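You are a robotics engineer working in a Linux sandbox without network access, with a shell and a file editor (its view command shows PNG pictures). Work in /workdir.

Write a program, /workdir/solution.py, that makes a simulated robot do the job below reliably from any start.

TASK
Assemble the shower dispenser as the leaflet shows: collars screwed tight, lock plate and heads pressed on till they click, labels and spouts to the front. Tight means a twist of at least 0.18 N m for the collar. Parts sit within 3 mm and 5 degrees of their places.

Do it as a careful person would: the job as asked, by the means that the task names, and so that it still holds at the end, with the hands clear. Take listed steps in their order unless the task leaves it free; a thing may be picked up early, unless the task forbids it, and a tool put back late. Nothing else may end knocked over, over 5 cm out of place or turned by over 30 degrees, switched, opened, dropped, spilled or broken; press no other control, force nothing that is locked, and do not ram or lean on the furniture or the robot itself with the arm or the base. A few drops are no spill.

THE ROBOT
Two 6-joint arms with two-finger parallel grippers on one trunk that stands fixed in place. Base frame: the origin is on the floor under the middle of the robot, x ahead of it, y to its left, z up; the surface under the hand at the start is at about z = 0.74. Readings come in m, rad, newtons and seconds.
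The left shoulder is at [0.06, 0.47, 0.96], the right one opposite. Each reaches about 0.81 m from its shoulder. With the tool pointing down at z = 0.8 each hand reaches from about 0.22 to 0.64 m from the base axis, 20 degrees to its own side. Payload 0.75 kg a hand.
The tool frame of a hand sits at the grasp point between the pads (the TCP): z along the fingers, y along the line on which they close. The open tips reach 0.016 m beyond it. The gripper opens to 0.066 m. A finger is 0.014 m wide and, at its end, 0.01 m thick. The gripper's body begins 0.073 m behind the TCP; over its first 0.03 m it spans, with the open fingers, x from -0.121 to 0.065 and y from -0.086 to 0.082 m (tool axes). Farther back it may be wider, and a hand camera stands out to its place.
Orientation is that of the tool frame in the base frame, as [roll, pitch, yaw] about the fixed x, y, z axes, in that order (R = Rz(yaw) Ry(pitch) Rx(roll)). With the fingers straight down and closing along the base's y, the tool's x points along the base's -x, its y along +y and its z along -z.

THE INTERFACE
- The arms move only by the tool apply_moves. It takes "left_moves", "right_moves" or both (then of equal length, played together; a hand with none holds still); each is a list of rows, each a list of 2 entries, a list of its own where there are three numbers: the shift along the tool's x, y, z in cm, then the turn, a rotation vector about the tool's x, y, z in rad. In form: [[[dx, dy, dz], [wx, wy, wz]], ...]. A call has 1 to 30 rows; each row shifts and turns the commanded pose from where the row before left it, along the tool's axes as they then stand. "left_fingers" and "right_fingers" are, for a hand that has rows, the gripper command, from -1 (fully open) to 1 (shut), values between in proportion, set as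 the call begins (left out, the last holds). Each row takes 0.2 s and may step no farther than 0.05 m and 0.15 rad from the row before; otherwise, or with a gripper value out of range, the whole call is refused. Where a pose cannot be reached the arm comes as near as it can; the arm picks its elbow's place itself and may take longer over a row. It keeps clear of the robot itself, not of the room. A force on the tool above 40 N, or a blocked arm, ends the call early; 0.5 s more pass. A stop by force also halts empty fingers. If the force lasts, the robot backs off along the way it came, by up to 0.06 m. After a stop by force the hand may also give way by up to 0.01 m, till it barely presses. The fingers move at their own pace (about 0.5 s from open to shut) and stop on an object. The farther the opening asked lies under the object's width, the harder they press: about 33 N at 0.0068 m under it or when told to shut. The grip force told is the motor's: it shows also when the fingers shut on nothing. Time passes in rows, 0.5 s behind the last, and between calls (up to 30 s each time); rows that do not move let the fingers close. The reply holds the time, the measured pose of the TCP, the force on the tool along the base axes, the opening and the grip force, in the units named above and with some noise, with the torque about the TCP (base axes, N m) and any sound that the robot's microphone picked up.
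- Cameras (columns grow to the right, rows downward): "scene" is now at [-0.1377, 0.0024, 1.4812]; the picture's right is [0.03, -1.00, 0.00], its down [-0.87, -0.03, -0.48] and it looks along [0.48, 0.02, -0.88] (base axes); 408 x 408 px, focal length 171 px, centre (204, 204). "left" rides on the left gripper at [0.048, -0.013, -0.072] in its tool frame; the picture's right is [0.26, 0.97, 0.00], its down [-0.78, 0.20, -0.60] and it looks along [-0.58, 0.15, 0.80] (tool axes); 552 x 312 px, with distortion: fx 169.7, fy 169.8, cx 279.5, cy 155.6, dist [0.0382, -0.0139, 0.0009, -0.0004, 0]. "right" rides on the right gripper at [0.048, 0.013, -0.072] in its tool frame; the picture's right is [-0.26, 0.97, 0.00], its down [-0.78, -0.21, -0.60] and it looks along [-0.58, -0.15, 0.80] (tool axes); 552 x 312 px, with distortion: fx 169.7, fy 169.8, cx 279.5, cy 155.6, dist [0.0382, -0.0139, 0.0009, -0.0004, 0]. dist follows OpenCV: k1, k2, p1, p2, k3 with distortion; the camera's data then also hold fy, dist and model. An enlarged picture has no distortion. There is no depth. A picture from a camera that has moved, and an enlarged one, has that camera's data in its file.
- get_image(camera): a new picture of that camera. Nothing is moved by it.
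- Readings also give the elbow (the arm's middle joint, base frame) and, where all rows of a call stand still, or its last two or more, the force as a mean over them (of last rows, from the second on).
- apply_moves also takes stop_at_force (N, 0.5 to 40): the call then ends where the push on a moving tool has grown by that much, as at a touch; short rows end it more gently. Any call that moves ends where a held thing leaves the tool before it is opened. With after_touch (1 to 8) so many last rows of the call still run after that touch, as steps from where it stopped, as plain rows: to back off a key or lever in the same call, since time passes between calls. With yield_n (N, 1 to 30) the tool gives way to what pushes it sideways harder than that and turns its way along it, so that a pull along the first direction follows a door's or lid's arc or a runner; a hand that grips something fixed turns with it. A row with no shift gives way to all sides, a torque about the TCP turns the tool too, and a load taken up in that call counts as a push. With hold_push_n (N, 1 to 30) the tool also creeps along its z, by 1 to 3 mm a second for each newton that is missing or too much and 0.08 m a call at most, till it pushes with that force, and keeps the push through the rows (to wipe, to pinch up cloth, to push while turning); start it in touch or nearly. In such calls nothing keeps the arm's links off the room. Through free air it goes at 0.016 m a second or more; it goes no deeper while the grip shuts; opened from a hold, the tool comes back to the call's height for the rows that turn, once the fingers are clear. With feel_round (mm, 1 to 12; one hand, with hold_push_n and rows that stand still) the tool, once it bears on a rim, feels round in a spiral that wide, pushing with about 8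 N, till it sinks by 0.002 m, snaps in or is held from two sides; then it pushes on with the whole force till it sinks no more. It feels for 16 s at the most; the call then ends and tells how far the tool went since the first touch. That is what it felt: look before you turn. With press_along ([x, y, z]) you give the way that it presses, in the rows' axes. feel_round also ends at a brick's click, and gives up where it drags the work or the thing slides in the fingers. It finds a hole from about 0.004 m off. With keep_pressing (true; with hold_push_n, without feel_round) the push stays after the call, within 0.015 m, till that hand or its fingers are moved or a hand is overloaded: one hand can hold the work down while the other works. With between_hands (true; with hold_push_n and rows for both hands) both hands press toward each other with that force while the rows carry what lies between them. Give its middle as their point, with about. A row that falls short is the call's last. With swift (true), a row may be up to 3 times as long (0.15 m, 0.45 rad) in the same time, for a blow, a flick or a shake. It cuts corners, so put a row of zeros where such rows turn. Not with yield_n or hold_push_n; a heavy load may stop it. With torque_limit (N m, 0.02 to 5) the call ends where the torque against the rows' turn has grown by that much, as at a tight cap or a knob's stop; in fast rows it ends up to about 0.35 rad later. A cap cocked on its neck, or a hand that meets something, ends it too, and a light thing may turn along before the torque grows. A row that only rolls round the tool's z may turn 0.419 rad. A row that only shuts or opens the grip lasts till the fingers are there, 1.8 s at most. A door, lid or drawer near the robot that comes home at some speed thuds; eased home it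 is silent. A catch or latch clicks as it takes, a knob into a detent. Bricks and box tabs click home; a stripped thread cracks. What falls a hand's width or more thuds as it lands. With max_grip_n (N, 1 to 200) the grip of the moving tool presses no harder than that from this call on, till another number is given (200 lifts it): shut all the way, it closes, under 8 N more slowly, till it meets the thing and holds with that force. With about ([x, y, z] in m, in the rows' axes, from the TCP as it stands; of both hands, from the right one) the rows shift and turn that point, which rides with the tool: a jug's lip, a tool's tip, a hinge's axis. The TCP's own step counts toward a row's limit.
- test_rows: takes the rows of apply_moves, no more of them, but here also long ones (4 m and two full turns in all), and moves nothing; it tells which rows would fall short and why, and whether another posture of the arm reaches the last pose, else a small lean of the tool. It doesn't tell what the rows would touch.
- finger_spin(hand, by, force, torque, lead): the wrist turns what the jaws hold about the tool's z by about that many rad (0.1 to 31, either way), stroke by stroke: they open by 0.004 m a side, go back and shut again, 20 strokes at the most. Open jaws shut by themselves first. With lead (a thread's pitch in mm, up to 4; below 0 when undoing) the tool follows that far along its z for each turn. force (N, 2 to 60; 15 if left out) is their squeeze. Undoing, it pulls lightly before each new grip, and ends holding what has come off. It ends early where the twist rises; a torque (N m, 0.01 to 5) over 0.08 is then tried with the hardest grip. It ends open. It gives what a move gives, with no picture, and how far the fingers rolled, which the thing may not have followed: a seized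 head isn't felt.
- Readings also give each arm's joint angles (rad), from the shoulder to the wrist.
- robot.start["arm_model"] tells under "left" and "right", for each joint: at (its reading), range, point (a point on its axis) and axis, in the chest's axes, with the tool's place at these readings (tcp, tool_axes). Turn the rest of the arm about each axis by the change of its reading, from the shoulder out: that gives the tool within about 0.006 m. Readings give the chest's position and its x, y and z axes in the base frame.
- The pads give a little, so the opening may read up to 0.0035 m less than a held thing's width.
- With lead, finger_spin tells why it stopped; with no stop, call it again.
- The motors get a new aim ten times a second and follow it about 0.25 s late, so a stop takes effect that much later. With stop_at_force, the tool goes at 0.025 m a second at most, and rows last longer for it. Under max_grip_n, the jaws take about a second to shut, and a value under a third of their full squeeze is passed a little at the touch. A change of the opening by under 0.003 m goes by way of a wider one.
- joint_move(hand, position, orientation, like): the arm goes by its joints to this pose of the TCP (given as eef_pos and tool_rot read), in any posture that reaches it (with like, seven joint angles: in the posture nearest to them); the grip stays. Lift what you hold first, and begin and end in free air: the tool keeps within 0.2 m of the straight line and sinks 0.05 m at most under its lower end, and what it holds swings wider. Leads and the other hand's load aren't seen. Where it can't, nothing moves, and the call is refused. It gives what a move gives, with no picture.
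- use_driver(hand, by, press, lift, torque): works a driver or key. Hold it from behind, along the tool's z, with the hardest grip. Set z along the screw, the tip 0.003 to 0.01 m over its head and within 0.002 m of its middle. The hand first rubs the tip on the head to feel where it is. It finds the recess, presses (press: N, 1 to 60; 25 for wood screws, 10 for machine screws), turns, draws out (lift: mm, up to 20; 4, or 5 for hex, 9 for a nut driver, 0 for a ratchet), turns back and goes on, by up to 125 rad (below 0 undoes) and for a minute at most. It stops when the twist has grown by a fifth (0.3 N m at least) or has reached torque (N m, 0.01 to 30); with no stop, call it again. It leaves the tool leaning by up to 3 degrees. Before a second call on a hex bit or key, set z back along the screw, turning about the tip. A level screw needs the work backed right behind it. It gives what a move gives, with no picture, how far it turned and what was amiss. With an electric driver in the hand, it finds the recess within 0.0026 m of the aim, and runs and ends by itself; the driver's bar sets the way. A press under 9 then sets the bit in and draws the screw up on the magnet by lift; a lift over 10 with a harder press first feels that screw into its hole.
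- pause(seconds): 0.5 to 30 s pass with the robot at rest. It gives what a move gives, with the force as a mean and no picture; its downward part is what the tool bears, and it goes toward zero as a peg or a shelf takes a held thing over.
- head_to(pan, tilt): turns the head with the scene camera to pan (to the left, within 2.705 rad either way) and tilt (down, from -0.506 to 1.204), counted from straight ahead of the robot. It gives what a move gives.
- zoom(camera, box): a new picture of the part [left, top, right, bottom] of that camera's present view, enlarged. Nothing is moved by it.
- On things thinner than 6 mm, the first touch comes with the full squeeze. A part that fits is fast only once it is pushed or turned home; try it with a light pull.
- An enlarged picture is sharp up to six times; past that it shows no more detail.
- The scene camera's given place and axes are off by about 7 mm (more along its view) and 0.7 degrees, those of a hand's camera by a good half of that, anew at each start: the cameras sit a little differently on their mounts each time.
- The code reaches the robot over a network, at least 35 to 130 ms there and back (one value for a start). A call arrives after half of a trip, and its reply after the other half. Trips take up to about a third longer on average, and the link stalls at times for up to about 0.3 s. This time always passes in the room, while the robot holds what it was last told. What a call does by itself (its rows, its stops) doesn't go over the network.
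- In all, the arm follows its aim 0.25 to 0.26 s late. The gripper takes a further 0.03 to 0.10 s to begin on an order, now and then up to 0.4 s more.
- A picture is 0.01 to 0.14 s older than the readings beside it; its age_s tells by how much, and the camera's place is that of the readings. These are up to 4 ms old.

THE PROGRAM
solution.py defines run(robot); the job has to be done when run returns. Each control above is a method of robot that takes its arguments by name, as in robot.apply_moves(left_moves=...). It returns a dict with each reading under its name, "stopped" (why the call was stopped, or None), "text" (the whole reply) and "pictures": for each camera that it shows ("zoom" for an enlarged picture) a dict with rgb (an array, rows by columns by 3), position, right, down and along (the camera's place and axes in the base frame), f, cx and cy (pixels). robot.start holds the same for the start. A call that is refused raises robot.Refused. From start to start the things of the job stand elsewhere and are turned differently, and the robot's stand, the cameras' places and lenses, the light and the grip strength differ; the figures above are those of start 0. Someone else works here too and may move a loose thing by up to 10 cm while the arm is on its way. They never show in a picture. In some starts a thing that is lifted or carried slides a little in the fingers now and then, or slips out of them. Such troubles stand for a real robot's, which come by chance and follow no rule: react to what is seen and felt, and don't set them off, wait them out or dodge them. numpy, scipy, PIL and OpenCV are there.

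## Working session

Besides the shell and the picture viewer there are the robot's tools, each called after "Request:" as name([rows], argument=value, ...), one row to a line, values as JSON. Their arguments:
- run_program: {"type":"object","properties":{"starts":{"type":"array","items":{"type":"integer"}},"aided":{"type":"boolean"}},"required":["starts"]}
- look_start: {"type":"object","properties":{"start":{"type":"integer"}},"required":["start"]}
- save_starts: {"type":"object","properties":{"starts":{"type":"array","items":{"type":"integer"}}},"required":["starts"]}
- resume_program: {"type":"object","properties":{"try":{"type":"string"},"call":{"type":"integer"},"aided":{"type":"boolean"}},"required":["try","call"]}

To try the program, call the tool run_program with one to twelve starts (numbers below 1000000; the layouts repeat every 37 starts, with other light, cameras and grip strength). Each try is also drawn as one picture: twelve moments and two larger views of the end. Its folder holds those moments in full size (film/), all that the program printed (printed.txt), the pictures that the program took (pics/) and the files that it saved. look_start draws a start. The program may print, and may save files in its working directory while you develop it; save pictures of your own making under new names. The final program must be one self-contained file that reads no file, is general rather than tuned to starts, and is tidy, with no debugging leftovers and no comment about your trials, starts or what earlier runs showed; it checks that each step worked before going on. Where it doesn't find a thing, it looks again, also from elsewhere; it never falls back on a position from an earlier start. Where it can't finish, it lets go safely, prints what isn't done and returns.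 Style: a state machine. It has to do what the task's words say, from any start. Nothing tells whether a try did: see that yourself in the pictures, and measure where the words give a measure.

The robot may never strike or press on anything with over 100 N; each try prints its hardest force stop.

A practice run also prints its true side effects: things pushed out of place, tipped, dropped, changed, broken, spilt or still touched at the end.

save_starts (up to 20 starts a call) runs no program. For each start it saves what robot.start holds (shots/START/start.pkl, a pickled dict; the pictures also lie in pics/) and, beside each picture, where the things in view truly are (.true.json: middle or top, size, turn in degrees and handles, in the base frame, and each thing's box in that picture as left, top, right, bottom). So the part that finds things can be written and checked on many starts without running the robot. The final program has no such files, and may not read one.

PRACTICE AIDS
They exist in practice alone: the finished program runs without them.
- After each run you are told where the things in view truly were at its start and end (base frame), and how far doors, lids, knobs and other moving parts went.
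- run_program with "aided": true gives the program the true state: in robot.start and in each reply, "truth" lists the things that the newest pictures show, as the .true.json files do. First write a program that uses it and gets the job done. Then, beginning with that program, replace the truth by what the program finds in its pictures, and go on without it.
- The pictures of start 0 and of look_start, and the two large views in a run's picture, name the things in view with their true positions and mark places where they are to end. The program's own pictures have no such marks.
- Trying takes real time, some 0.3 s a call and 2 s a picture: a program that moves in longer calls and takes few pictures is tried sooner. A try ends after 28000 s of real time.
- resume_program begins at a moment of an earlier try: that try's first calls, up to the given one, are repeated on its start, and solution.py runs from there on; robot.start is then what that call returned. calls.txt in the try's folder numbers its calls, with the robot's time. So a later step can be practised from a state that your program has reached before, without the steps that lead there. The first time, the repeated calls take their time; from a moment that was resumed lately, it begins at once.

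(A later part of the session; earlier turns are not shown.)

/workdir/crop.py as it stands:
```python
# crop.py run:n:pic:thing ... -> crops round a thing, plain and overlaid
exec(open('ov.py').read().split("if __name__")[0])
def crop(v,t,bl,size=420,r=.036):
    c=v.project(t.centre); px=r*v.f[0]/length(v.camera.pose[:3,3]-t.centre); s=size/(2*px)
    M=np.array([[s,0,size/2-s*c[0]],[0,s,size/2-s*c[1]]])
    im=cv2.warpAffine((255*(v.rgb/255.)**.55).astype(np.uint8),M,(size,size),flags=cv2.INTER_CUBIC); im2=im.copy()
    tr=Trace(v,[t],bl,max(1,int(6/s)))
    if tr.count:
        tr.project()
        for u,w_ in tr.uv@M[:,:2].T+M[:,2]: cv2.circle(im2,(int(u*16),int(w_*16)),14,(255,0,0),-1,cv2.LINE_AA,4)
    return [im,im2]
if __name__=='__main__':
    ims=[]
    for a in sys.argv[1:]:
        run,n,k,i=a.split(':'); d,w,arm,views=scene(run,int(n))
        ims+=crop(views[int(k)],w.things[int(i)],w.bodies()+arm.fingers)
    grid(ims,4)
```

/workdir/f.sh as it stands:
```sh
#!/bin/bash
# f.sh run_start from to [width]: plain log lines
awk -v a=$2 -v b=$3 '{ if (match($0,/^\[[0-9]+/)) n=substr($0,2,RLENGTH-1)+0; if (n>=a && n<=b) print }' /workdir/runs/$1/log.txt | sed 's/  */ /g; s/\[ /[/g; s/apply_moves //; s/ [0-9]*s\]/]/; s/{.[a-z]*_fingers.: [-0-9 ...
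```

```bash
cd /workdir; for s in 162 139 114 135; do echo == $s; grep "STATE\|TROUBLE\|END" runs/032_start$s/log.txt | awk '{ if ($3=="STATE") printf "%s ", $4; else printf "\n%s\n", substr($0,1,140)}' | sed 's/take carry put_in/TCP/g; s/take carry set_down check/STAGE/g'; done
```

```text
== 162
prepare survey inspect check TCP check TCP check inspect check inspect check inspect check inspect check TCP check TCP check TCP check TCP check TCP check fasten TCP check fasten STAGE take STAGE take TCP check fasten TCP 
[972 1194s] TROUBLE Trouble('the plate does not go into its place') 
recover survey carry put_in check fasten TCP fasten STAGE STAGE take TCP fasten take STAGE TCP fasten review fasten level fasten fasten level fasten fasten level fasten finish 
[1349 1671s] END real 2625 cpu 268
== 139
prepare survey TCP check inspect check inspect check inspect check take carry 
[108 139s] TROUBLE Trouble('the left camera does not show the board and the bracket where they were') 
recover survey carry 
[124 158s] TROUBLE Trouble('the left camera does not show the board and the bracket where they were') 
recover survey carry set_down check TCP check TCP check TCP check TCP check TCP check TCP check fasten TCP check fasten TCP check fasten TCP check fasten TCP fasten TCP fasten take STAGE TCP fasten review fasten level fasten fasten level fasten fasten level fasten finish 
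[1135 1425s] END real 2465 cpu 210
== 114
prepare survey inspect check TCP check inspect check TCP check inspect check inspect check inspect survey take 
[232 268s] TROUBLE Trouble('the green bottle did not come into the fingers') 
recover survey take 
[257 309s] TROUBLE Trouble('the green bottle did not come into the fingers') 
recover survey take take 
[289 380s] TROUBLE Trouble('the green bottle did not come into the fingers') 
recover survey take 
[314 426s] TROUBLE Trouble('the green bottle did not come into the fingers') 
recover survey take 
[343 472s] TROUBLE Trouble('the green bottle did not come into the fingers') 
recover survey take STAGE inspect check inspect check STAGE TCP check TCP check take survey TCP check TCP check TCP check fasten TCP check fasten TCP check fasten TCP check fasten TCP fasten TCP fasten TCP fasten review fasten level fasten fasten level fasten fasten level fasten finish 
[1274 1685s] END real 2620 cpu 306
== 135
prepare survey inspect check inspect check inspect check inspect check TCP check inspect check inspect check inspect check inspect check inspect check STAGE inspect check TCP check inspect check STAGE inspect check inspect check TCP check TCP check TCP check TCP check take TCP check fasten TCP check fasten inspect check TCP check fasten TCP check fasten TCP fasten TCP fasten take survey inspect check take inspect check inspect check inspect check inspect check inspect check inspect check inspect check inspect give_up 
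[991 1280s] END real 2019 cpu 236
```

```bash
cd /workdir && ./f.sh 032_start135 895 991 200 | grep -v "^\[[0-9]*\] [lr] [0-9]* F" | grep -v "settle\|glide\|arrived" | tail -50
```

```text
[940] LOOK 134 right tool [150. -281.2 65.4] moved [1. 0.2 -0. 0. 0.3 0.1] board 0.90 238 br [1.7 -2.1 0.1]
[940] head cr 0.17 c[148.9 -273. 4.9] yaw -0.9 lean 13.6 TRUE c[141. -344. 8.] yaw -49.0 tilt 24 err [7.9 71. -3.1] 
[940] STATE survey head
[951] SURVEY
[951] True False head cr 0.33 c[134.8 -345.4 14.7] yaw -43.1 lean 39.9 TRUE c[141. -344. 8.] yaw -49.0 tilt 24 err [-6.2 -1.4 6.7] 
[951] STATE inspect head
[954] STATE check head
[956] RELOCATED head [4.2 -1.8 -8.9 1.9 5.1 1.3]
[956] LOOK 135 right tool [116.5 -373.4 75.7] moved [-0.2 -1.6 -0.8 0. -0.2 0.1] board 0.88 90 br [2.1 -2. -0. ]
[956] head cr 0.52 c[139.6 -347.2 6.3] yaw -43.0 lean 33.0 TRUE c[141. -344. 8.] yaw -49.0 tilt 24 err [-1.4 -3.2 -1.7] 
[958] LOOK 136 right tool [117.4 -372.9 75.6] moved [1. 0.5 -0.1 0.1 0.1 -0.1] board 0.89 95 br [2.1 -2. -0. ]
[958] head cr 0.73 c[139.7 -344.6 9. ] yaw -54.4 lean 22.3 TRUE c[141. -344. 8.] yaw -49.0 tilt 24 err [-1.3 -0.6 1. ] 
[958] STATE take 
[958] MOVE cost 5.26 right head STAGE from [143.7 -353.8 25.1] z [0.3 -0. -1. ] x [0.2 -1. 0.1] to [46.8 -214.7 21.9] z [0.1 0.1 -1. ] x [-0.6 -0.8 -0.2] w 24.5
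[962] LOOK 137 right tool [131.3 -352.1 70.8] moved [-0.1 -0.5 -0.2 -0.1 0.1 -0. ] board 0.79 267 br [1.8 -1.7 -0. ]
[962] head cr 0.68 c[139.9 -344.5 9. ] yaw -54.4 lean 22.7 TRUE c[141. -344. 8.] yaw -49.0 tilt 24 err [-1.1 -0.5 1. ] 
[965] RELOCATED head [1. 1.3 -0.7 3.1 -2.5 1.8]
[965] LOOK 138 right tool [139.8 -353.1 37.1] moved [0.5 -0.2 -0.7 0. -0.1 0.2] board 0.73 214 br [1.8 -1.7 -0. ]
[965] head cr 0.78 c[140.8 -343.4 7.5] yaw -53.8 lean 24.5 TRUE c[141. -344. 8.] yaw -49.0 tilt 24 err [-0.2 0.6 -0.5] 
[966] STATE inspect head
[968] STATE check head
[970] LOOK 139 right tool [199.6 -394. 68.5] moved [0.6 -1. -1.7 0. 0.1 -0.2] board 0.83 76 br [2.2 -3.3 0.1]
[970] head cr 0.74 c[140.8 -343.1 7.4] yaw -54.0 lean 23.9 TRUE c[141. -344. 8.] yaw -49.0 tilt 24 err [-0.2 0.9 -0.6] 
[970] STATE inspect head
[971] STATE check head
[973] LOOK 140 right tool [147.9 -493.3 41.1] moved [-0.4 1.5 -0.2 -0.4 0.1 -0. ] board 0.60 190 br [2.5 -3.3 -0. ]
[973] head cr 0.71 c[140.8 -342.8 7.7] yaw -54.1 lean 24.1 TRUE c[141. -344. 8.] yaw -49.0 tilt 24 err [-0.2 1.2 -0.3] 
[973] STATE inspect head
[974] STATE check head
[976] LOOK 141 right tool [118.2 -465.5 197.2] moved [-3.3 0.8 -1.5 -0.3 -0.4 -0.3] board 0.61 318 br [1.2 -2.5 -0.2]
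[976] head cr 0.67 c[140.9 -342.8 7.4] yaw -54.0 lean 24.6 TRUE c[141. -344. 8.] yaw -49.0 tilt 24 err [-0.1 1.2 -0.6] 
[976] STATE inspect head
[978] STATE check head
[980] LOOK 142 right tool [15.4 -432. 100.2] moved [0.5 0.1 -0.2 0. -0. 0. ] board 0.85 134 br [1.2 -2.5 -0.2]
[980] head cr 0.76 c[140.9 -343.1 7.6] yaw -53.9 lean 24.6 TRUE c[141. -344. 8.] yaw -49.0 tilt 24 err [-0.1 0.9 -0.4] 
[980] STATE inspect head
[981] STATE check head
[983] LOOK 143 right tool [71.9 -319.3 62.1] moved [1.5 -0.1 -0.5 0.1 0.1 0.2] board 0.89 144 br [1.2 -2.5 -0.2]
[983] head cr 0.77 c[140.9 -343.6 8.1] yaw -53.6 lean 24.4 TRUE c[141. -344. 8.] yaw -49.0 tilt 24 err [-0.1 0.4 0.1] 
[983] STATE inspect head
[984] STATE check head
[986] LOOK 144 right tool [144.3 -306.5 69.8] moved [-0.1 0.4 -0.6 -0.4 -0.4 0.4] board 0.91 131 br [1.2 -2.5 -0.2]
[986] head cr 0.77 c[141.1 -343.5 7.7] yaw -53.4 lean 24.4 TRUE c[141. -344. 8.] yaw -49.0 tilt 24 err [0.1 0.5 -0.3] 
[986] STATE inspect head
[987] STATE check head
[989] LOOK 145 right tool [142.7 -334. 206.6] moved [0. 1.4 0.7 -0.4 -0. -0.4] board 0.92 156 br [1.2 -2.5 -0.2]
[989] head cr 0.82 c[141.1 -343.3 7.7] yaw -53.3 lean 24.8 TRUE c[141. -344. 8.] yaw -49.0 tilt 24 err [0.1 0.7 -0.3] 
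[989] STATE inspect head
[989] STATE give_up head
[991] END real 2019 cpu 236
```

```bash
cd /workdir && ./f.sh 032_start135 935 941 200 | grep -v "^\[[0-9]*\] [lr] [0-9]* F"; cat t27.py; python t27.py 032_start135:138 032_start135:142 032_start135:144 032_start135:134
```

```text
[938] arrived right [-2.8 -0.5 -2.6 0.2 0.7 0. ]
[940] RELOCATED head [-5.3 3.6 -3.6 -2.3 -3.9 0.1]
[940] LOOK 134 right tool [150. -281.2 65.4] moved [1. 0.2 -0. 0. 0.3 0.1] board 0.90 238 br [1.7 -2.1 0.1]
[940] head cr 0.17 c[148.9 -273. 4.9] yaw -0.9 lean 13.6 TRUE c[141. -344. 8.] yaw -49.0 tilt 24 err [7.9 71. -3.1] 
[940] STATE survey head
# t27.py run:n ... crops of the focus thing: plain, before, after
exec(open('crop.py').read().rsplit("if __name__",1)[0])
ims=[]
for a in sys.argv[1:]:
    run,n=a.split(':'); d,w,arm,views=scene(run,int(n)); t=w.things[d['focus'][0]]; bl=w.bodies()+arm.fingers
    after=t.local; c=crop(views[-1],t,bl,520,.03)
    t.local=d['before']['things'][d['focus'][0]][4]; 
    cc=t.centre; 
    ims+=[c[0],crop(views[-1],t,bl,520,.03)[1],c[1]]
grid(ims,3)
```

View /workdir/v/a.png

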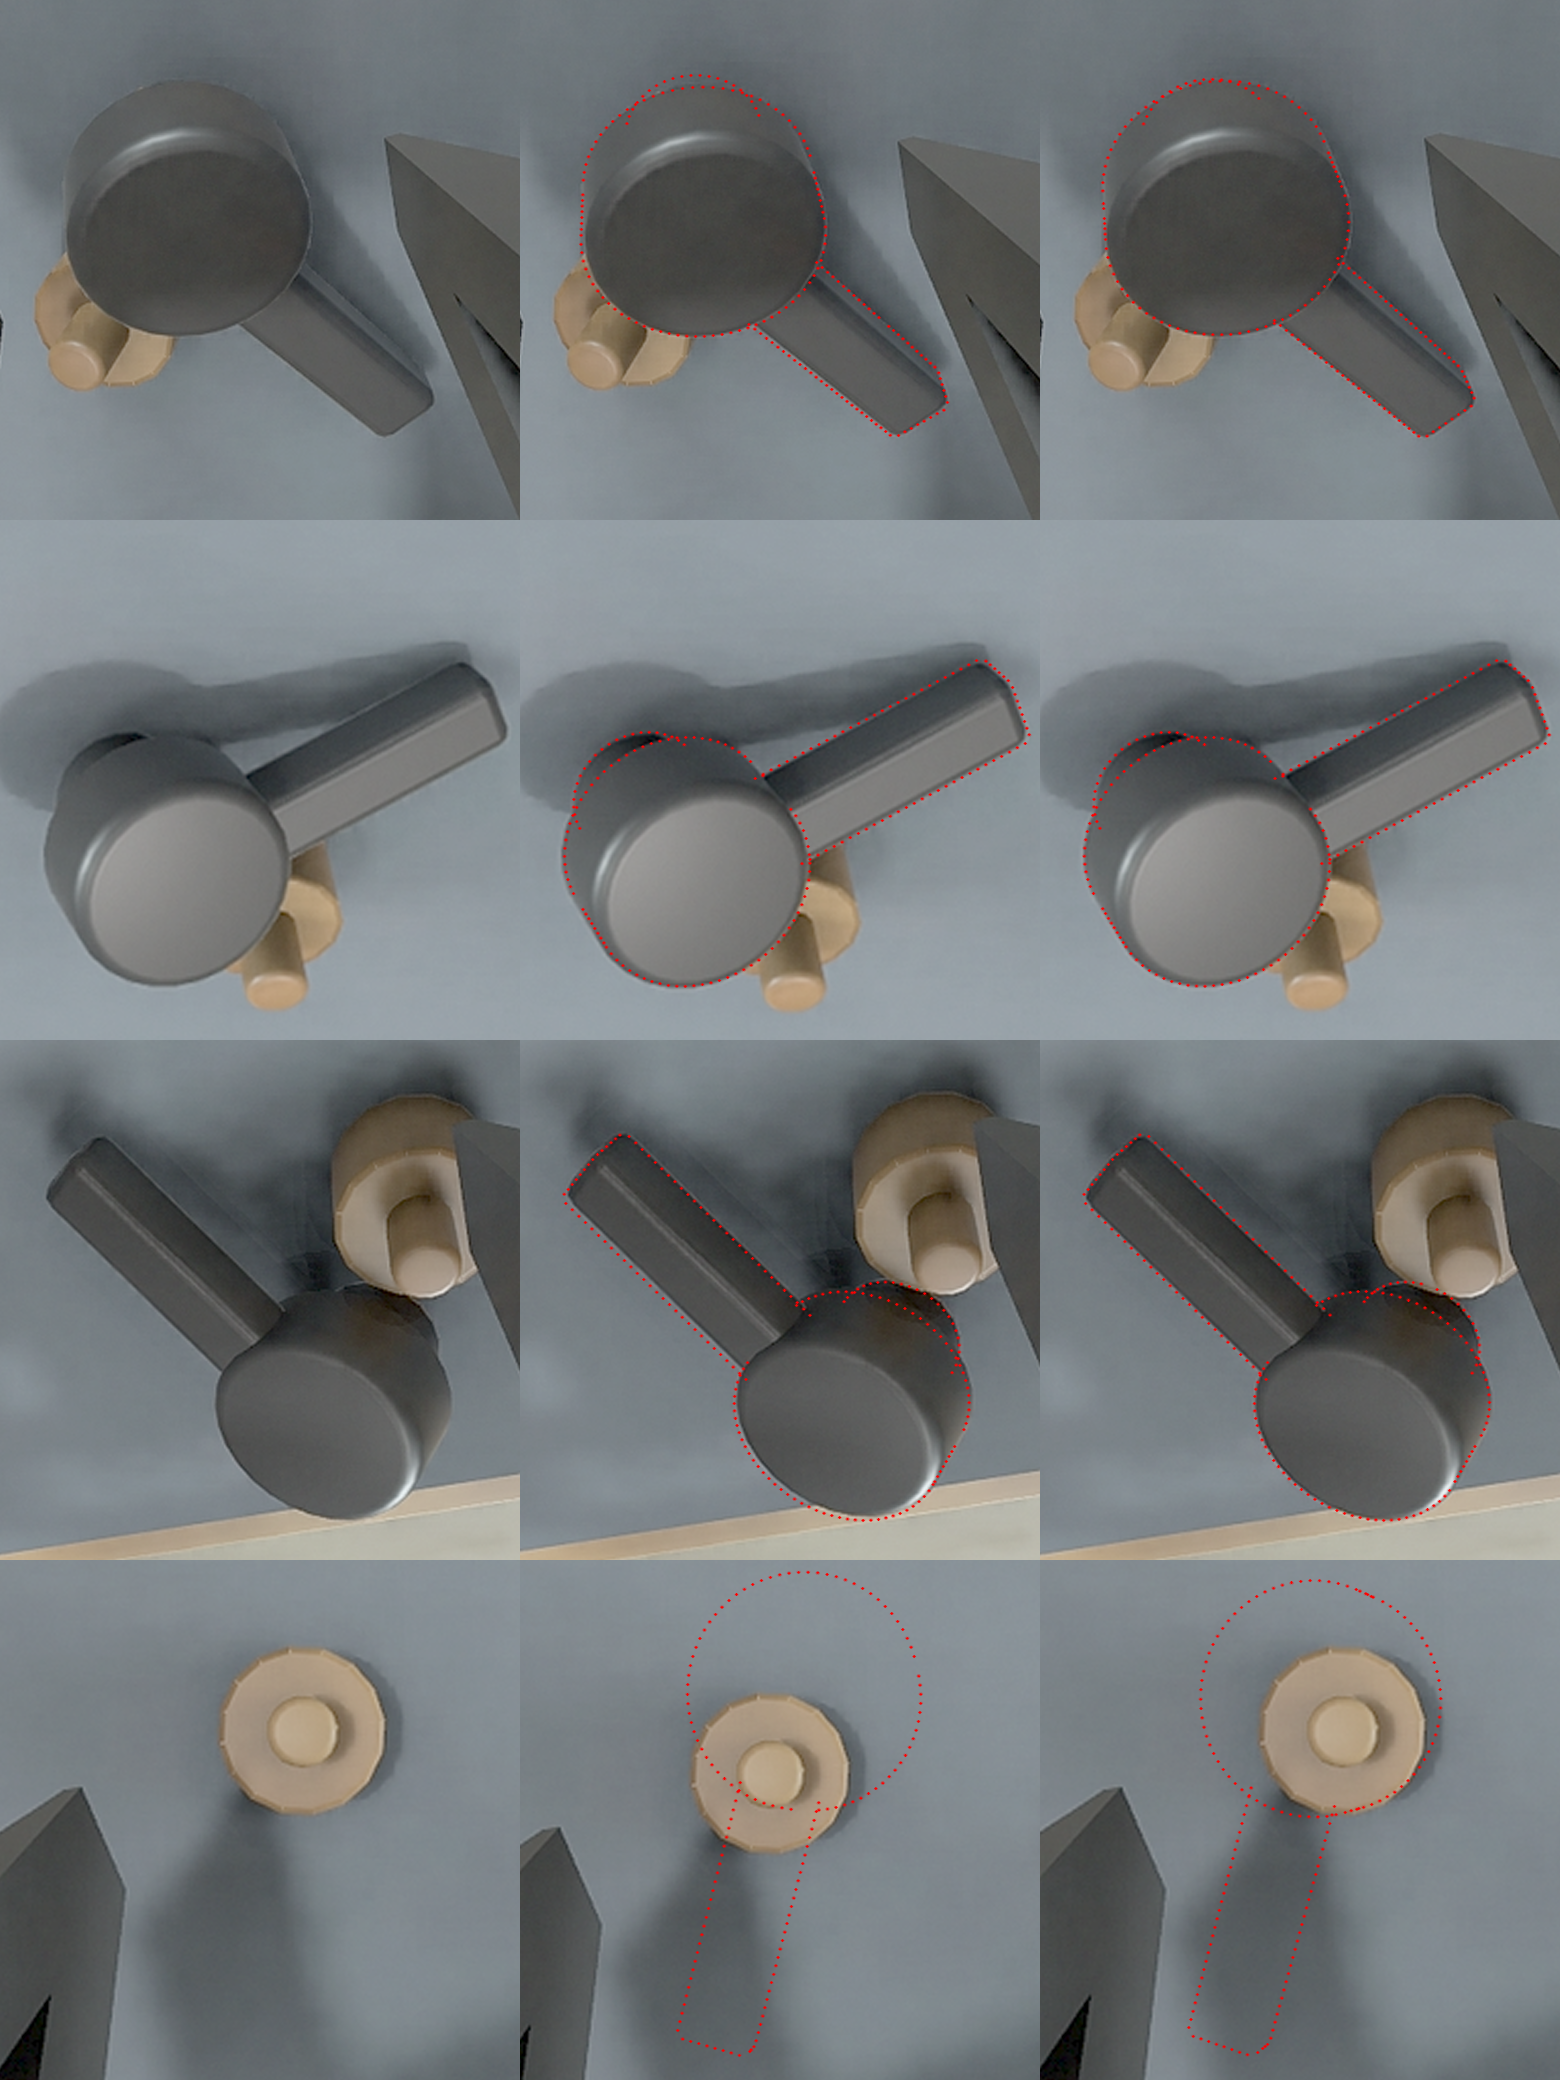

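```bash
cd /workdir && cat t13.py; ./f.sh 032_start139 85 140 200 | grep -v "^\[[0-9]*\] [lr] [0-9]* F.* g [0-9]* *$"
```

```text
from dev import *
import json
WS=pickle.load(open('WS.pkl','rb')); ST=pickle.load(open('shots/1/start.pkl','rb'))
def world(n):
    w=World(Replay(ST,[])); tr=[]
    for f in glob.glob(f'shots/{n}/pics/*scene.true.json'): tr+=(lambda j: j if isinstance(j,list) else j['things'])(json.load(open(f)))
    ws=[r for r in WS if int(r[-2:])%37==n]
    if ws: tr=pickle.load(open(ws[0]+'/log.pkl','rb'))['truth']
    B=[vec(*t['centre'][:2],.75) for t in tr if 'bracket' in t['name']][0]
    w.shelf.local=base=shift(*-B); w.leaflet.local=shift(.42,0,-.01)
    for t in tr:
        if t['name']=='leaflet': w.leaflet.local=shift(*(t['centre']-B)[:2],-.01)@spin(Z,(t['yaw']+90)*DEG)
    for a in w.arms: a.mount=base@a.shoulder; a.locate(a.shoulder@forward(a.parking)[0])
    if ws:
        for t,(t.found,t.sure,t.local,t.credit,_) in zip(w.things,WS[ws[0]][0]):
            t.found=t.found and t.credit>.52 or t.kind is BOTTLE
        w.leaflet.local=WS[ws[0]][3]
    else:
        for k,t in enumerate(w.things):
            c=[x for x in tr if x['name']==(NAME[t.colour] if t.kind is BOTTLE else TRUE[t.kind.name])]
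            if t.kind is PUMP: t.local=PUMP.homes[k-4]; t.found=t.sure=True
            elif c:
                tr.remove(c[0]); x=c[0]; R=spin(Z,(x['yaw']+90)*DEG)
                if x['tilt']>30: print('  skip',t.name,x['tilt']); R=R@spin(X,90*DEG)
                t.local=frame(p=x['centre']-B)@R@shift(*-t.kind.middle); t.found=t.sure=True
                if x['tilt']>30: t.local=t.kind.grounded(t.local)
    for t in w.things: t.faces[0]=1; t.sure=True
    fix={0:(0,(291,194,15),(.99,.12,0)),6:(2,(273,168,27),(.965,.03,.26)),21:(0,(271,167,34),(.88,.18,.44)),29:(2,(311,251,15),(.9,.4,0))}
    if n in fix:
        k,c,z=fix[n]; z=unit(vec(*z)); y=unit(np.cross(z,Z)); w.things[k].local=frame(np.c_[np.cross(y,z),y,z],vec(*c)*MM)@shift(*-BOTTLE.middle)
    return w,B
if __name__=='__main__':
  for n in map(int,sys.argv[1:]):
    w,B=world(n); out=[]; t0=time.time()
    for step in w.steps:
        for i in range(9):
            parts=[t for t in w.things if t.found and not t.seat and any(s.takes(t) for s in step)]
            if not parts: break
            m=best_move(w,parts,step)
            if not m:
                out.append('NONE(%s %s)'%(parts[0].name,parts[0].centre*1e3)); t=parts[0]; s=[s for s in step if s.takes(t)][0]
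            else: t,s=m.thing,m.seat; out.append('%s%s%.1f%s'%(t.name[:2],m.arm.side[0].upper(),m.cost,'' if isinstance(s,Seat) else '*'))
            t.local=s.pose
            if isinstance(s,Seat):
                s.fill(t)
                if t.kind is COLLAR:
                    try: a,tilt,f,l=plan_stroke(w,t,None); out.append('(%s %d %.1f)'%(a.side[0],tilt/DEG,f-l))
                    except Trouble: out.append('(NOSTROKE)')
    print(n,B[:2],' '.join(out),'%.0fs'%(time.time()-t0),flush=True)
[86] arrived left [1.1 0.7 1.1 -0.2 -0.2 -0.2]
[88] RELOCATED green bottle [0.7 -0.5 -0.5 -0.9 -0.7 -0.3]
[88] LOOK 14 left tool [267.8 194.2 105.8] moved [2. 0.5 -1.5 0.5 1.9 0.7] board 0.84 75 br [0.2 -0.6 0. ]
[88] green bottle cr 0.84 c[273.6 194.8 40.9] yaw 1.3 lean 51.6 TRUE c[272. 196. 41.] yaw 1.0 tilt 51 err [1.6 -1.2 -0.1] 
[89] settle True [0.2 -0.5 2.4 -1.7 -2.7 -0.2] -> [-0.6 -0.2 -1.3 -0.4 -0.2 0.2]
[90] glide True [13.5 0.8 -45.1 -0.4 -0.2 0.2] -> [0.9 -0.4 0.7 0. 0.3 -0.1]
[92] LOOK 15 left tool [281. 194.6 63. ] moved [-0.3 -0.5 -0.8 -0.2 0.3 0.2] board 0.79 21 br [0.2 -0.6 0. ]
[92] green bottle cr 0.77 c[273.5 194.5 41. ] yaw 1.0 lean 51.5 TRUE c[272. 196. 41.] yaw 1.0 tilt 51 err [1.5 -1.5 -0. ] 
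[93] settle True [1.1 -0.2 1.5 0.2 -0.1 -0.5] -> [0.5 -0.8 0.6 -0.2 -0.2 0.1]
[94] glide True [4.7 -0.5 -12.7 -0.2 -0.2 0.1] -> [-2.5 1.2 -0.9 0.3 0.1 -0.1]
[97] settle False [-2.5 1.2 -0.9 0.3 0.1 -0.1] -> [1.7 -0.3 3.2 -0.1 -0.5 -0.2]
[98] l 4 {'max_grip_n': 200, 'left_fingers': 1.0} F [-16.2 8.4 2.9] M -0.07 w 49.4 g 33 
[99] glide True [0. 0. 30. 0. 0. 0.] -> [1.5 -1.2 3.3 -0.3 -0.5 0.2]
[99] STATE carry green bottle
[103] arrived left [-1.7 2.8 -1.2 0.5 0.4 0.1]
[105] LOOK 16 left tool [-36.6 315.1 92.5] moved [2.6 -0.7 1.4 -0.5 -0.3 0.7] board 0.32 90 br [0.6 -0.5 -0.2]
[105] green bottle cr 0.67 c[-35.4 316.3 79.7] yaw -119.5 lean 1.3 TRUE c[-35. 317. 77.] yaw -119.0 tilt 1 err [-0.4 -0.7 2.7] inhand [62.8 0.4 21.8 -53.6 -0.2 -20.3]
[106] settle True [-5.1 4.7 -2.4 1.2 0.6 -0.5] -> [-0.1 0.4 0.8 -0.2 0.1 0.3]
[108] LOOK 17 left FAILED tool [-40.6 317.9 88.7] moved [0.4 0.1 -0.5 0. -0.1 0. ] board 0.32 93 br [0.6 -0.5 -0.2]
[108] green bottle cr 0.67 c[-39.6 319.5 75.9] yaw -120.3 lean 0.2 TRUE c[-39. 320. 74.] yaw -120.0 tilt 0 err [-0.6 -0.5 1.9] inhand [62.8 0.4 21.8 -53.6 -0.2 -20.3]
[108] TROUBLE Trouble('the left camera does not show the board and the bracket where they were') 
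[108] STATE recover green bottle
[109] glide True [0. 0. 30. 0. 0. 0.] -> [1.6 -0.7 1.2 -0.2 -0.3 0.2]
[109] STATE survey green bottle
[112] arrived left [0. -0.6 -0.3 0.3 0.5 0.5]
[119] SURVEY
[119] True True green bottle cr 0.67 c[-152.9 532. 366.9] yaw 9.5 lean 70.2 TRUE c[-155. 531. 367.] yaw 18.0 tilt 70 err [2.1 1. -0.1] [4. 0. 0. -1.]
[119] True True orange bottle cr 0.85 c[83. 284.6 54. ] yaw -22.7 lean 0.5 TRUE c[83. 285. 53.] yaw -23.0 tilt 0 err [0. -0.4 1. ] [0. -5. 0. 0.]
[119] True False pump cr 0.67 c[171. 300. 66.1] yaw -0.0 lean 0.8 TRUE c[170. 300. 66.] yaw 0.0 tilt 0 err [1. -0. 0.1] 
[119] True False pump cr 0.67 c[171.2 240.2 66.1] yaw -0.0 lean 1.1 TRUE c[170. 240. 66.] yaw 0.0 tilt 0 err [1.2 0.2 0.1] 
[119] True False pump cr 0.66 c[171.4 180.3 66.1] yaw -0.0 lean 1.4 TRUE c[170. 180. 66.] yaw 0.0 tilt 0 err [1.4 0.3 0.1] 
[119] True False head cr 0.77 c[155.8 -340.1 11.4] yaw 0.3 lean 10.6 TRUE c[146. -335. 22.] yaw 0.0 tilt 0 err [9.8 -5.1 -10.6] 
[119] True False head cr 0.69 c[146.4 -334.8 22.3] yaw -1.2 lean 0.8 TRUE c[146. -335. 22.] yaw 0.0 tilt 0 err [0.4 0.2 0.3] 
[119] True False head cr 0.65 c[146.4 -214.6 22.3] yaw -1.5 lean 0.7 TRUE c[146. -215. 22.] yaw 0.0 tilt 0 err [0.4 0.4 0.3] 
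[119] STATE carry green bottle
[122] arrived left [-1.4 2.9 -1.2 -0.2 0.1 0.4]
[124] LOOK 18 left FAILED tool [-39.1 315.4 90.6] moved [0.5 -0.2 -0.7 -0.1 -0. 0.1] board 0.31 95 br [0.4 -0.5 0. ]
[124] green bottle cr 0.67 c[-38.1 317. 77.9] yaw -120.3 lean 0.2 TRUE c[-37. 317. 76.] yaw -120.0 tilt 0 err [-1.1 -0. 1.9] inhand [62.8 0.4 21.8 -53.6 -0.2 -20.3]
[124] TROUBLE Trouble('the left camera does not show the board and the bracket where they were') 
[124] STATE recover green bottle
[125] glide True [0. 0. 30. 0. 0. 0.] -> [2.9 0.2 3.3 0.5 -0.4 0.1]
[125] STATE survey green bottle
[128] arrived left [-0.1 -0. -2.1 0.1 0.3 0. ]
[135] SURVEY
[135] True True green bottle cr 0.67 c[-152.7 531.3 368.7] yaw 10.6 lean 70.3 TRUE c[-154. 530. 368.] yaw 18.0 tilt 70 err [1.3 1.3 0.7] [4. 0. 0. -1.]
[135] True True orange bottle cr 0.85 c[83. 284.6 54. ] yaw -22.7 lean 0.5 TRUE c[83. 285. 53.] yaw -23.0 tilt 0 err [0. -0.4 1. ] [0. -7. 0. 0.]
[135] True False pump cr 0.67 c[171. 300. 66.1] yaw -0.0 lean 0.8 TRUE c[170. 300. 66.] yaw 0.0 tilt 0 err [1. -0. 0.1] 
[135] True False pump cr 0.67 c[171.2 240.2 66.1] yaw -0.0 lean 1.1 TRUE c[170. 240. 66.] yaw 0.0 tilt 0 err [1.2 0.2 0.1] 
[135] True False pump cr 0.66 c[171.4 180.3 66.1] yaw -0.0 lean 1.4 TRUE c[170. 180. 66.] yaw 0.0 tilt 0 err [1.4 0.3 0.1] 
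[135] True False head cr 0.77 c[155.8 -340.1 11.4] yaw 0.3 lean 10.6 TRUE c[146. -335. 22.] yaw 0.0 tilt 0 err [9.8 -5.1 -10.6] 
[135] True False head cr 0.69 c[146.4 -334.8 22.3] yaw -1.2 lean 0.8 TRUE c[146. -335. 22.] yaw 0.0 tilt 0 err [0.4 0.2 0.3] 
[135] True False head cr 0.65 c[146.4 -214.6 22.3] yaw -1.5 lean 0.7 TRUE c[146. -215. 22.] yaw 0.0 tilt 0 err [0.4 0.4 0.3] 
[135] STATE carry green bottle
[138] arrived left [1.5 -2.6 -0.4 -0.6 -0.2 0.5]
[140] LOOK 19 left tool [-43.7 249.9 47. ] moved [0.2 -0.1 -0.2 0.5 0.5 0.2] board 0.81 103 br [0.3 -0.7 0.1]
[140] green bottle cr 0.62 c[-41.5 262.1 49.2] yaw 132.1 lean 91.2 TRUE c[-42. 263. 47.] yaw -100.0 tilt 91 err [0.5 -0.9 2.2] inhand [62.6 0. 21.2 -53.7 -0. -20. ]
```

```bash
cd /workdir && ./f.sh 032_start114 195 400 210 | grep -v "^\[[0-9]*\] [lr] [0-9]* F.* g [0-9]* *$" | grep -v "head cr\|collar cr\|pump cr\|arrived\|SURVEY"
```

```text
[195] LOOK 24 left tool [-1. -59.4 119.5] moved [0.2 0.3 -0.7 -0.2 -0.1 0.2] board 0.72 206 br [-0.8 -0.5 0.1]
[195] orange bottle cr 0.84 c[-1. -65.3 63.7] yaw 0.1 lean 0.2 TRUE c[0. -65. 63.] yaw 0.0 tilt 0 err [-1. -0.3 0.7] inhand [-71.6 0.3 83.2 39.6 -0. -41.4]
[197] glide True [-0.7 41.7 43.2 0. 0. 0. ] -> [2.5 1.5 -2.6 0.2 -0.1 0.5]
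[197] STATE check orange bottle
[199] LOOK 25 left tool [-3.5 -20.1 165.8] moved [0.3 -0.2 0.4 0.1 -0.1 0.1] board 0.69 392 br [-0.4 -0.5 0.1]
[199] orange bottle cr 0.78 c[-0.7 -65.1 61.6] yaw -0.1 lean 0.1 TRUE c[0. -65. 61.] yaw 0.0 tilt 0 err [-0.7 -0.1 0.6] 
[199] MISFIT orange bottle True [0.4 0. 0.2]
[199] STATE inspect green bottle
[201] STATE check green bottle
[203] RELOCATED green bottle [-1.3 3.6 0. 0.5 -1.3 0.2]
[203] LOOK 26 left tool [242.4 310.5 149. ] moved [-0.1 1.7 0.9 -0.2 -0.3 -0. ] board 0.72 488 br [0.3 -0. -0. ]
[203] green bottle cr 0.72 c[291.6 300.6 14.7] yaw -144.5 lean 90.5 TRUE c[305. 307. 15.] yaw -151.0 tilt 90 err [-13.4 -6.4 -0.3] 
[203] STATE inspect green bottle
[207] STATE check green bottle
[209] RELOCATED green bottle [-0.2 0.1 -0.2 -0.9 0.2 -0.1]
[209] LOOK 27 left tool [156.4 400.8 31.5] moved [-1.6 2.5 -2.4 0.2 -0.1 0.4] board 0.62 58 br [0.3 -0. -0. ]
[209] green bottle cr 0.78 c[291. 299.2 14.7] yaw 117.5 lean 89.9 TRUE c[305. 307. 15.] yaw -151.0 tilt 90 err [-14. -7.8 -0.3] 
[209] STATE inspect green bottle
[209] STATE survey green bottle
[219] True False green bottle cr 0.80 c[304.3 307.8 15.7] yaw -169.0 lean 90.5 TRUE c[305. 307. 15.] yaw -151.0 tilt 90 err [-0.7 0.8 0.7] [0. 0. -0. -0.]
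[219] STATE take 
[219] MOVE cost 10.19 left green bottle STAGE from [321.5 319.6 36.2] z [0.5 -0. -0.8] x [-0.8 -0.3 -0.5] to [11.3 280.6 44.3] z [0.4 0.4 -0.8] x [-0.2 -0.8 -0.5] w 50.0
[224] LOOK 28 left tool [289.2 322.4 84.4] moved [-1.9 2.3 -0.3 0. 0.2 -0.3] board 0.52 8 br [0.5 -0.1 0.1]
[224] green bottle cr 0.82 c[305.3 306.6 15.9] yaw 47.3 lean 89.8 TRUE c[305. 307. 15.] yaw -151.0 tilt 90 err [0.3 -0.4 0.9] 
[226] settle True [0.5 -2.5 2.7 -0.4 -0.8 0.7] -> [1.4 0.6 0.8 -0. 0. -0.1]
[227] glide True [26.2 -0.6 -37.9 -0. 0. -0.1] -> [0.3 0.2 1.1 -0.1 -0.4 -0.1]
[229] LOOK 29 left tool [313.1 318.4 46.3] moved [-1.2 -0.1 -1.1 0.2 -0.2 0.3] board 0.00 0 br [0.5 -0.1 0.1]
[229] green bottle cr 0.92 c[305.3 306.4 15.7] yaw -151.2 lean 90.3 TRUE c[305. 307. 15.] yaw -151.0 tilt 90 err [0.3 -0.6 0.7] 
[230] settle True [1.7 0.2 1.9 -0.6 0.2 -0.6] -> [0.6 -0.3 1.5 -0.1 -0.2 -0.1]
[231] glide True [8.1 -0.6 -10.3 -0.1 -0.2 -0.1] -> [-0.2 -0.3 -0.9 -0. 0.1 0.2]
[231] settle True [-0.2 -0.3 -0.9 -0. 0.1 0.2] -> [-0.2 -0.3 -0.9 -0. 0.1 0.2]
[232] l 4 {'max_grip_n': 200, 'left_fingers': 1.0} F [-25.1 9.4 3.9] M -0.05 w 52.9 g 22 
[232] TROUBLE Trouble('the green bottle did not come into the fingers') 
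[232] STATE recover green bottle
[234] glide True [-2.6 9.1 44. 0. 0. 0. ] -> [-2.1 0.4 -3.5 0.2 0.3 0.2]
[234] STATE survey green bottle
[244] True False green bottle cr 0.79 c[307.1 311.1 15.5] yaw -115.9 lean 93.1 TRUE c[306. 312. 15.] yaw -159.0 tilt 90 err [1.1 -0.9 0.5] [-0. 0. -0. -0.]
[244] STATE take 
[244] MOVE cost 10.95 left green bottle STAGE from [326.2 321.8 34.9] z [0.5 -0.2 -0.8] x [-0.8 -0.3 -0.5] to [11.3 280.6 44.3] z [0.4 0.4 -0.8] x [-0.2 -0.8 -0.5] w 50.0
[249] LOOK 30 left tool [297.2 330.6 86.4] moved [-0.3 1.2 0.4 -0.5 0.4 -0.1] board 0.00 0 br [0.6 -0.1 0.1]
[249] green bottle cr 0.84 c[307.2 310.6 17.1] yaw -114.2 lean 90.9 TRUE c[306. 312. 15.] yaw -159.0 tilt 90 err [1.2 -1.4 2.1] 
[251] settle True [-2. -0.9 1.7 2.7 -1.4 0.3] -> [-0.4 -1.3 -0.2 -0.1 0.1 -0.3]
[252] glide True [23.1 -8.5 -39. -0.1 0.1 -0.3] -> [1.2 0.4 2.3 -0.6 0. 0.4]
[254] LOOK 31 left tool [316.5 322.7 47.5] moved [-1. 0.6 0.6 -0.3 0.2 -0.1] board 0.00 0 br [0.6 -0.1 0.1]
[254] green bottle cr 0.91 c[307.5 310.6 16.8] yaw -118.5 lean 90.7 TRUE c[306. 312. 15.] yaw -159.0 tilt 90 err [1.5 -1.4 1.8] 
[255] settle True [2.4 -0.2 1.6 0. -0.2 0.6] -> [0. 0.1 0.3 0.2 -0.1 0.1]
[256] glide True [7.2 -2.1 -11.5 0.2 -0.1 0.1] -> [-0.2 0.8 0.4 0.1 -0.2 -0.2]
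[256] settle True [-0.2 0.8 0.4 0.1 -0.2 -0.2] -> [-0.2 0.8 0.4 0.1 -0.2 -0.2]
[257] l 4 {'max_grip_n': 200, 'left_fingers': 1.0} F [-17.3 7. 3.2] M -0.13 w 53.8 g 22 
[257] TROUBLE Trouble('the green bottle did not come into the fingers') 
[257] STATE recover green bottle
[259] glide True [-1.4 9.8 43.9 0. 0. 0. ] -> [0.3 0.1 -0.9 0.2 0.1 0.2]
[259] STATE survey green bottle
[269] True False green bottle cr 0.81 c[306.5 314.2 18.6] yaw 179.5 lean 96.2 TRUE c[308. 315. 15.] yaw -166.0 tilt 90 err [-1.5 -0.8 3.6] [-0. 0. -0. -0.]
[269] STATE take 
[269] MOVE cost 10.79 left green bottle STAGE from [269.3 304.9 44.2] z [0.3 0. -1. ] x [1. 0. 0.3] to [-61. 294.9 44.9] z [0.3 0.3 -0.9] x [0.6 0.7 0.4] w 50.0
[274] RELOCATED green bottle [0.5 0.5 -2.9 1.1 -2.7 -0.2]
[274] LOOK 32 left tool [251.9 306.7 95.8] moved [-0.1 1.2 -2.1 0.2 0. -0.5] board 0.90 242 br [0.8 -0.2 0.1]
[274] green bottle cr 0.83 c[308.2 315. 14.5] yaw 149.4 lean 92.1 TRUE c[308. 315. 15.] yaw -166.0 tilt 90 err [0.2 0. -0.5] 
[274] STATE take 
[274] MOVE cost 11.51 left green bottle STAGE from [309.1 315.9 35.3] z [0.5 -0. -0.9] x [-0.8 -0.3 -0.5] to [8.6 260.6 44.4] z [0.3 0.5 -0.8] x [-0. -0.9 -0.5] w 50.0
[280] LOOK 33 left tool [305.1 328.6 93. ] moved [-0.6 1.6 -1.5 0.1 0.7 -0.2] board 0.00 0 br [0.8 -0.2 0.1]
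[280] green bottle cr 0.88 c[308.6 314.6 14.5] yaw 154.8 lean 90.7 TRUE c[308. 315. 15.] yaw -166.0 tilt 90 err [0.6 -0.4 -0.5] 
[281] settle True [1.3 -2.5 1.4 -1.2 -2.7 -0.2] -> [-0.2 -0.4 -1.1 -0. 0.5 0.2]
[282] glide True [1.7 -8.2 -46.4 -0. 0.5 0.2] -> [0.3 -0.9 2.2 0.1 -0.2 -0.4]
[284] LOOK 34 left tool [308.7 319.7 46. ] moved [0.7 0.5 -0.9 0. -0. -0.3] board 0.00 0 br [0.8 -0.2 0.1]
[284] green bottle cr 0.84 c[308.7 314.6 14.7] yaw 152.7 lean 90.4 TRUE c[308. 315. 15.] yaw -166.0 tilt 90 err [0.7 -0.4 -0.3] 
[286] settle True [-0.4 -1.4 3.3 -0.1 -0.6 -0. ] -> [0. 0.5 -0.2 0. -0.1 0.3]
[287] glide True [0.6 -1.8 -14. 0. -0.1 0.3] -> [0.5 -2.1 2.1 0.1 0. 0.1]
[288] settle True [0.5 -2.1 2.1 0.1 0. 0.1] -> [-0.4 -0.7 1.3 -0.1 -0.2 -0.7]
[289] l 4 {'max_grip_n': 200, 'left_fingers': 1.0} F [-12.1 5. 2.9] M -0.14 w 52.6 g 22 
[289] TROUBLE Trouble('the green bottle did not come into the fingers') 
[289] STATE recover green bottle
[291] glide True [-2.1 8.6 44.1 0. 0. 0. ] -> [0.4 4. -3.4 0.3 0.3 0.4]
[291] STATE survey green bottle
[301] True True green bottle cr 0.84 c[308.7 314.6 14.7] yaw 152.7 lean 90.4 TRUE c[308. 314. 15.] yaw -166.0 tilt 90 err [0.7 0.6 -0.3] [-3. 0. -0. -0.]
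[301] STATE take 
[301] MOVE cost 11.84 left green bottle STAGE from [309.6 316.2 35.9] z [0.4 -0.1 -0.9] x [-0.9 -0.3 -0.4] to [8.7 261.3 44.8] z [0.3 0.4 -0.9] x [-0.1 -0.9 -0.4] w 50.0
[306] LOOK 35 left tool [287.5 323.3 89.7] moved [0.5 1.3 -1.4 -0.5 0.3 0. ] board 0.62 9 br [0.8 -0.2 0.1]
[306] green bottle cr 0.92 c[308.9 314.3 14.9] yaw 57.0 lean 89.7 TRUE c[308. 314. 15.] yaw -166.0 tilt 90 err [0.9 0.3 -0.1] 
[308] settle True [-3.9 -2.3 0.2 0.3 -0.7 0.1] -> [0.8 -0.6 -0.4 0.2 0.5 -0. ]
[309] glide True [20.6 -4.5 -41.7 0.2 0.5 -0. ] -> [2. 1.2 2.7 -0. -0.5 0.2]
[311] LOOK 36 left tool [300.9 316.1 45.5] moved [-0.6 0.2 -0.4 0.3 -0.5 0.1] board 0.28 2 br [0.8 -0.2 0.1]
[311] green bottle cr 0.85 c[308.9 314.2 14.7] yaw 109.8 lean 90.0 TRUE c[308. 314. 15.] yaw -166.0 tilt 90 err [0.9 0.2 -0.3] 
[312] settle True [2.6 1. 2.9 -0.5 0.3 0. ] -> [-0.4 0.6 -0.6 -0.4 0.1 0.2]
[313] glide True [5.7 -0.6 -13.2 -0.4 0.1 0.2] -> [0.7 -0.3 0.5 -0.1 -0.2 -0. ]
[313] settle True [0.7 -0.3 0.5 -0.1 -0.2 -0. ] -> [0.7 -0.3 0.5 -0.1 -0.2 -0. ]
[314] l 4 {'max_grip_n': 200, 'left_fingers': 1.0} F [9.3 -3.8 1.9] M 0.01 w 52.7 g 23 
[314] TROUBLE Trouble('the green bottle did not come into the fingers') 
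[314] STATE recover green bottle
[316] glide True [-2.3 9.2 44. 0. 0. 0. ] -> [-0.3 0.1 -2.4 0.5 0.1 0.1]
[316] STATE survey green bottle
[326] True True green bottle cr 0.85 c[308.9 314.2 14.7] yaw 109.8 lean 90.0 TRUE c[309. 315. 15.] yaw -166.0 tilt 90 err [-0.1 -0.8 -0.3] [-6. 0. -0. -0.]
[326] STATE take 
[326] MOVE cost 12.51 left green bottle STAGE from [328.4 321.2 35.4] z [0.5 -0.2 -0.8] x [-0.9 -0.1 -0.5] to [11.3 280.6 44.3] z [0.4 0.4 -0.8] x [-0.2 -0.8 -0.5] w 50.0
[331] LOOK 37 left tool [299.2 334.8 87.7] moved [-0.8 1.6 -0.3 -0.1 0.8 -0.4] board 0.00 0 br [0.9 -0.2 0.1]
[331] green bottle cr 0.87 c[308.9 314.2 15.1] yaw 41.4 lean 89.6 TRUE c[309. 315. 15.] yaw -166.0 tilt 90 err [-0.1 -0.8 0.1] 
[333] settle True [-2.3 -3.9 -1.5 -0.4 -1.1 0.3] -> [1.4 -0. 1.8 -0.2 -0.3 -0.1]
[334] glide True [25.4 -7.5 -36.7 -0.2 -0.3 -0.1] -> [-1.8 3.7 2.9 -0.2 0.1 0.1]
[336] LOOK 38 left tool [321.2 320.4 44.1] moved [-1.5 0.6 -0.7 0.3 -0.4 0. ] board 0.00 0 br [0.9 -0.2 0.1]
[336] green bottle cr 0.88 c[309. 314.1 15. ] yaw 67.5 lean 89.9 TRUE c[309. 315. 15.] yaw -166.0 tilt 90 err [0. -0.9 -0. ] 
[338] settle True [-0.1 3. 3.4 -0.6 0.8 0. ] -> [0.4 0.3 -0.2 0.4 0.1 -0.1]
[339] glide True [7.7 -1.9 -11.9 0.4 0.1 -0.1] -> [1. -1.5 2.7 -0.1 -0.3 0.1]
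[342] settle False [1. -1.5 2.7 -0.1 -0.3 0.1] -> [0.5 0. 1.9 0.1 0. 0.1]
[343] l 4 {'max_grip_n': 200, 'left_fingers': 1.0} F [-23.5 8.3 4.3] M -0.09 w 52.7 g 24 
[343] TROUBLE Trouble('the green bottle did not come into the fingers') 
[343] STATE recover green bottle
[345] glide True [-0.1 9.1 44.1 0. 0. 0. ] -> [-0.4 2. -0.9 0.3 -0.1 0.3]
[345] STATE survey green bottle
[355] True True green bottle cr 0.88 c[309. 314.1 15. ] yaw 67.5 lean 89.9 TRUE c[311. 318. 15.] yaw -175.0 tilt 90 err [-2. -3.9 -0. ] [-9. 0. -0. -0.]
[355] STATE take 
[355] MOVE cost 13.15 left green bottle STAGE from [309.6 315.8 36.1] z [0.4 -0.1 -0.9] x [-0.9 -0.3 -0.4] to [8.7 261.3 44.8] z [0.3 0.4 -0.9] x [-0.1 -0.9 -0.4] w 50.0
[360] RELOCATED green bottle [2.1 3.7 -0.1 -1.2 1.6 -6. ]
[360] LOOK 39 left tool [283.7 320. 88.9] moved [0.3 -3.8 -1.5 -1.2 -0.1 0.5] board 0.52 17 br [0.9 -0.3 0.1]
[360] green bottle cr 0.82 c[311.4 312.6 15.1] yaw -44.3 lean 89.0 TRUE c[311. 318. 15.] yaw -175.0 tilt 90 err [0.4 -5.4 0.1] 
[360] STATE take 
[360] MOVE cost 12.20 left green bottle STAGE from [330.4 315.3 35.9] z [0.6 -0. -0.8] x [-0.7 -0.4 -0.6] to [13. 279.3 44.1] z [0.1 0.6 -0.8] x [0.1 -0.8 -0.6] w 50.0
[363] LOOK 40 left tool [309.8 319.6 92. ] moved [-0.6 -3. -1. -0.7 -0.1 0.7] board 0.00 0 br [0.9 -0.3 0.1]
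[363] green bottle cr 0.86 c[311.3 313.1 14.9] yaw -42.7 lean 88.8 TRUE c[311. 318. 15.] yaw -175.0 tilt 90 err [0.3 -4.9 -0.1] 
[364] settle True [-1. 3. -0.6 0.4 -0.4 -0.8] -> [-1.6 -0.9 0. -0.1 0.2 0.1]
[365] glide True [14.8 -6.2 -42.6 -0.1 0.2 0.1] -> [0.9 -2.2 3.2 0. -0.4 -0.3]
[367] LOOK 41 left tool [324.2 317. 44.8] moved [-0.1 -2.6 -0.8 -0.4 -0.8 0.4] board 0.00 0 br [0.9 -0.3 0.1]
[367] green bottle cr 0.89 c[311.4 313.5 14.5] yaw -54.4 lean 89.3 TRUE c[311. 318. 15.] yaw -175.0 tilt 90 err [0.4 -4.5 -0.5] 
[369] settle True [1.3 0.8 3.4 0.5 0.9 -0.6] -> [-0.1 0.4 -1.4 0.1 0.3 -0.3]
[370] glide True [4.9 -1.2 -14.4 0.1 0.3 -0.3] -> [0.1 0.3 0.8 -0. -0.2 0.2]
[370] settle True [0.1 0.3 0.8 -0. -0.2 0.2] -> [0.1 0.3 0.8 -0. -0.2 0.2]
[371] l 4 {'max_grip_n': 200, 'left_fingers': 1.0} F [-20.1 9.1 3.3] M -0.05 w 52.2 g 23 
[372] glide True [0. 0. 30. 0. 0. 0.] -> [-1.5 -0. -5.3 0.2 0.6 -0. ]
[372] STATE carry green bottle
[377] RELOCATED green bottle [-6.6 0.7 -8.6 -5.3 6.2 3.5]
[377] LOOK 42 left tool [9. 278.9 69.6] moved [-3.2 -0.6 -0.9 -0. 0.3 0.4] board 0.73 82 br [0.9 -0.3 0.1]
[377] green bottle cr 0.20 c[4.9 260.8 54.9] yaw -167.0 lean 93.7 TRUE c[3. 263. 52.] yaw -108.0 tilt 91 err [1.9 -2.2 2.9] inhand [65.1 2.1 -32.9 -44.2 -1.2 36.4]
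[380] settle True [5.9 -1. -9.7 2.1 -8.8 1.1] -> [1. -0.1 0. -0.2 -0. 0.5]
[382] LOOK 43 left tool [9.3 277.8 62.3] moved [-1.7 0.3 -2.4 0.2 -0.3 0. ] board 0.69 100 br [0.9 -0.3 0.1]
[382] green bottle cr 0.12 c[8.1 260.3 46.4] yaw 51.5 lean 89.5 TRUE c[7. 263. 45.] yaw -107.0 tilt 86 err [1.1 -2.7 1.4] inhand [65.1 1.9 -33. -44.2 -1.3 36.4]
[384] settle True [2.4 -0.4 2.6 -0.4 0.3 0.5] -> [-0.1 0. -0.2 0.1 -0.3 -0.2]
[384] STATE set_down green bottle
[385] glide True [0. -0. -7.8 0.1 -0.3 -0.2] -> [-1.4 0.7 -3.1 0.5 0.4 -0.1]
[386] glide True [-1.4 0.7 -7.5 0.5 0.4 -0.1] -> [-0.6 -0.2 -2.1 0.4 0.3 -0.2]
[387] glide True [-0.6 -0.2 -7.6 0.4 0.3 -0.2] -> [-1.3 -0.4 -2.4 0.1 0.3 -0.1]
[388] glide True [-1.3 -0.4 -6. 0.1 0.3 -0.1] -> [-1.6 0.1 -2.2 0.2 0.4 -0.4]
[389] glide True [-1.6 0.1 -5.9 0.2 0.4 -0.4] -> [-1.7 0.9 -2.9 0.2 0.1 0.2]
[391] glide True [-12.5 -36.3 46.1 0. 0. 0. ] -> [-1.4 -2.7 0.9 -0.2 0.3 -0.1]
[391] STATE check green bottle
[393] RELOCATED green bottle [-0.8 1. -1.1 0.8 0.8 -0.8]
[393] LOOK 44 left tool [3.1 244.5 86.4] moved [1.2 1.4 0.5 -0.2 0.3 0.2] board 0.81 187 br [0.9 -0.3 0.1]
[393] green bottle cr 0.89 c[11. 261.7 24.5] yaw 159.8 lean 89.9 TRUE c[11. 260. 25.] yaw -105.0 tilt 90 err [0. 1.7 -0.5] 
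[393] STATE inspect green bottle
[395] STATE check green bottle
[397] RELOCATED green bottle [-3.9 -0.5 2.6 -1.1 1.1 -2.1]
[397] LOOK 45 left tool [-95.7 214.7 49.2] moved [0.7 0.7 -0.6 0. 0.1 0.1] board 0.71 259 br [1.1 -0.7 -0.8]
[397] green bottle cr 0.72 c[9.2 260.1 26.3] yaw -104.0 lean 91.5 TRUE c[11. 260. 25.] yaw -105.0 tilt 90 err [-1.8 0.1 1.3] 
[397] STATE inspect green bottle
```

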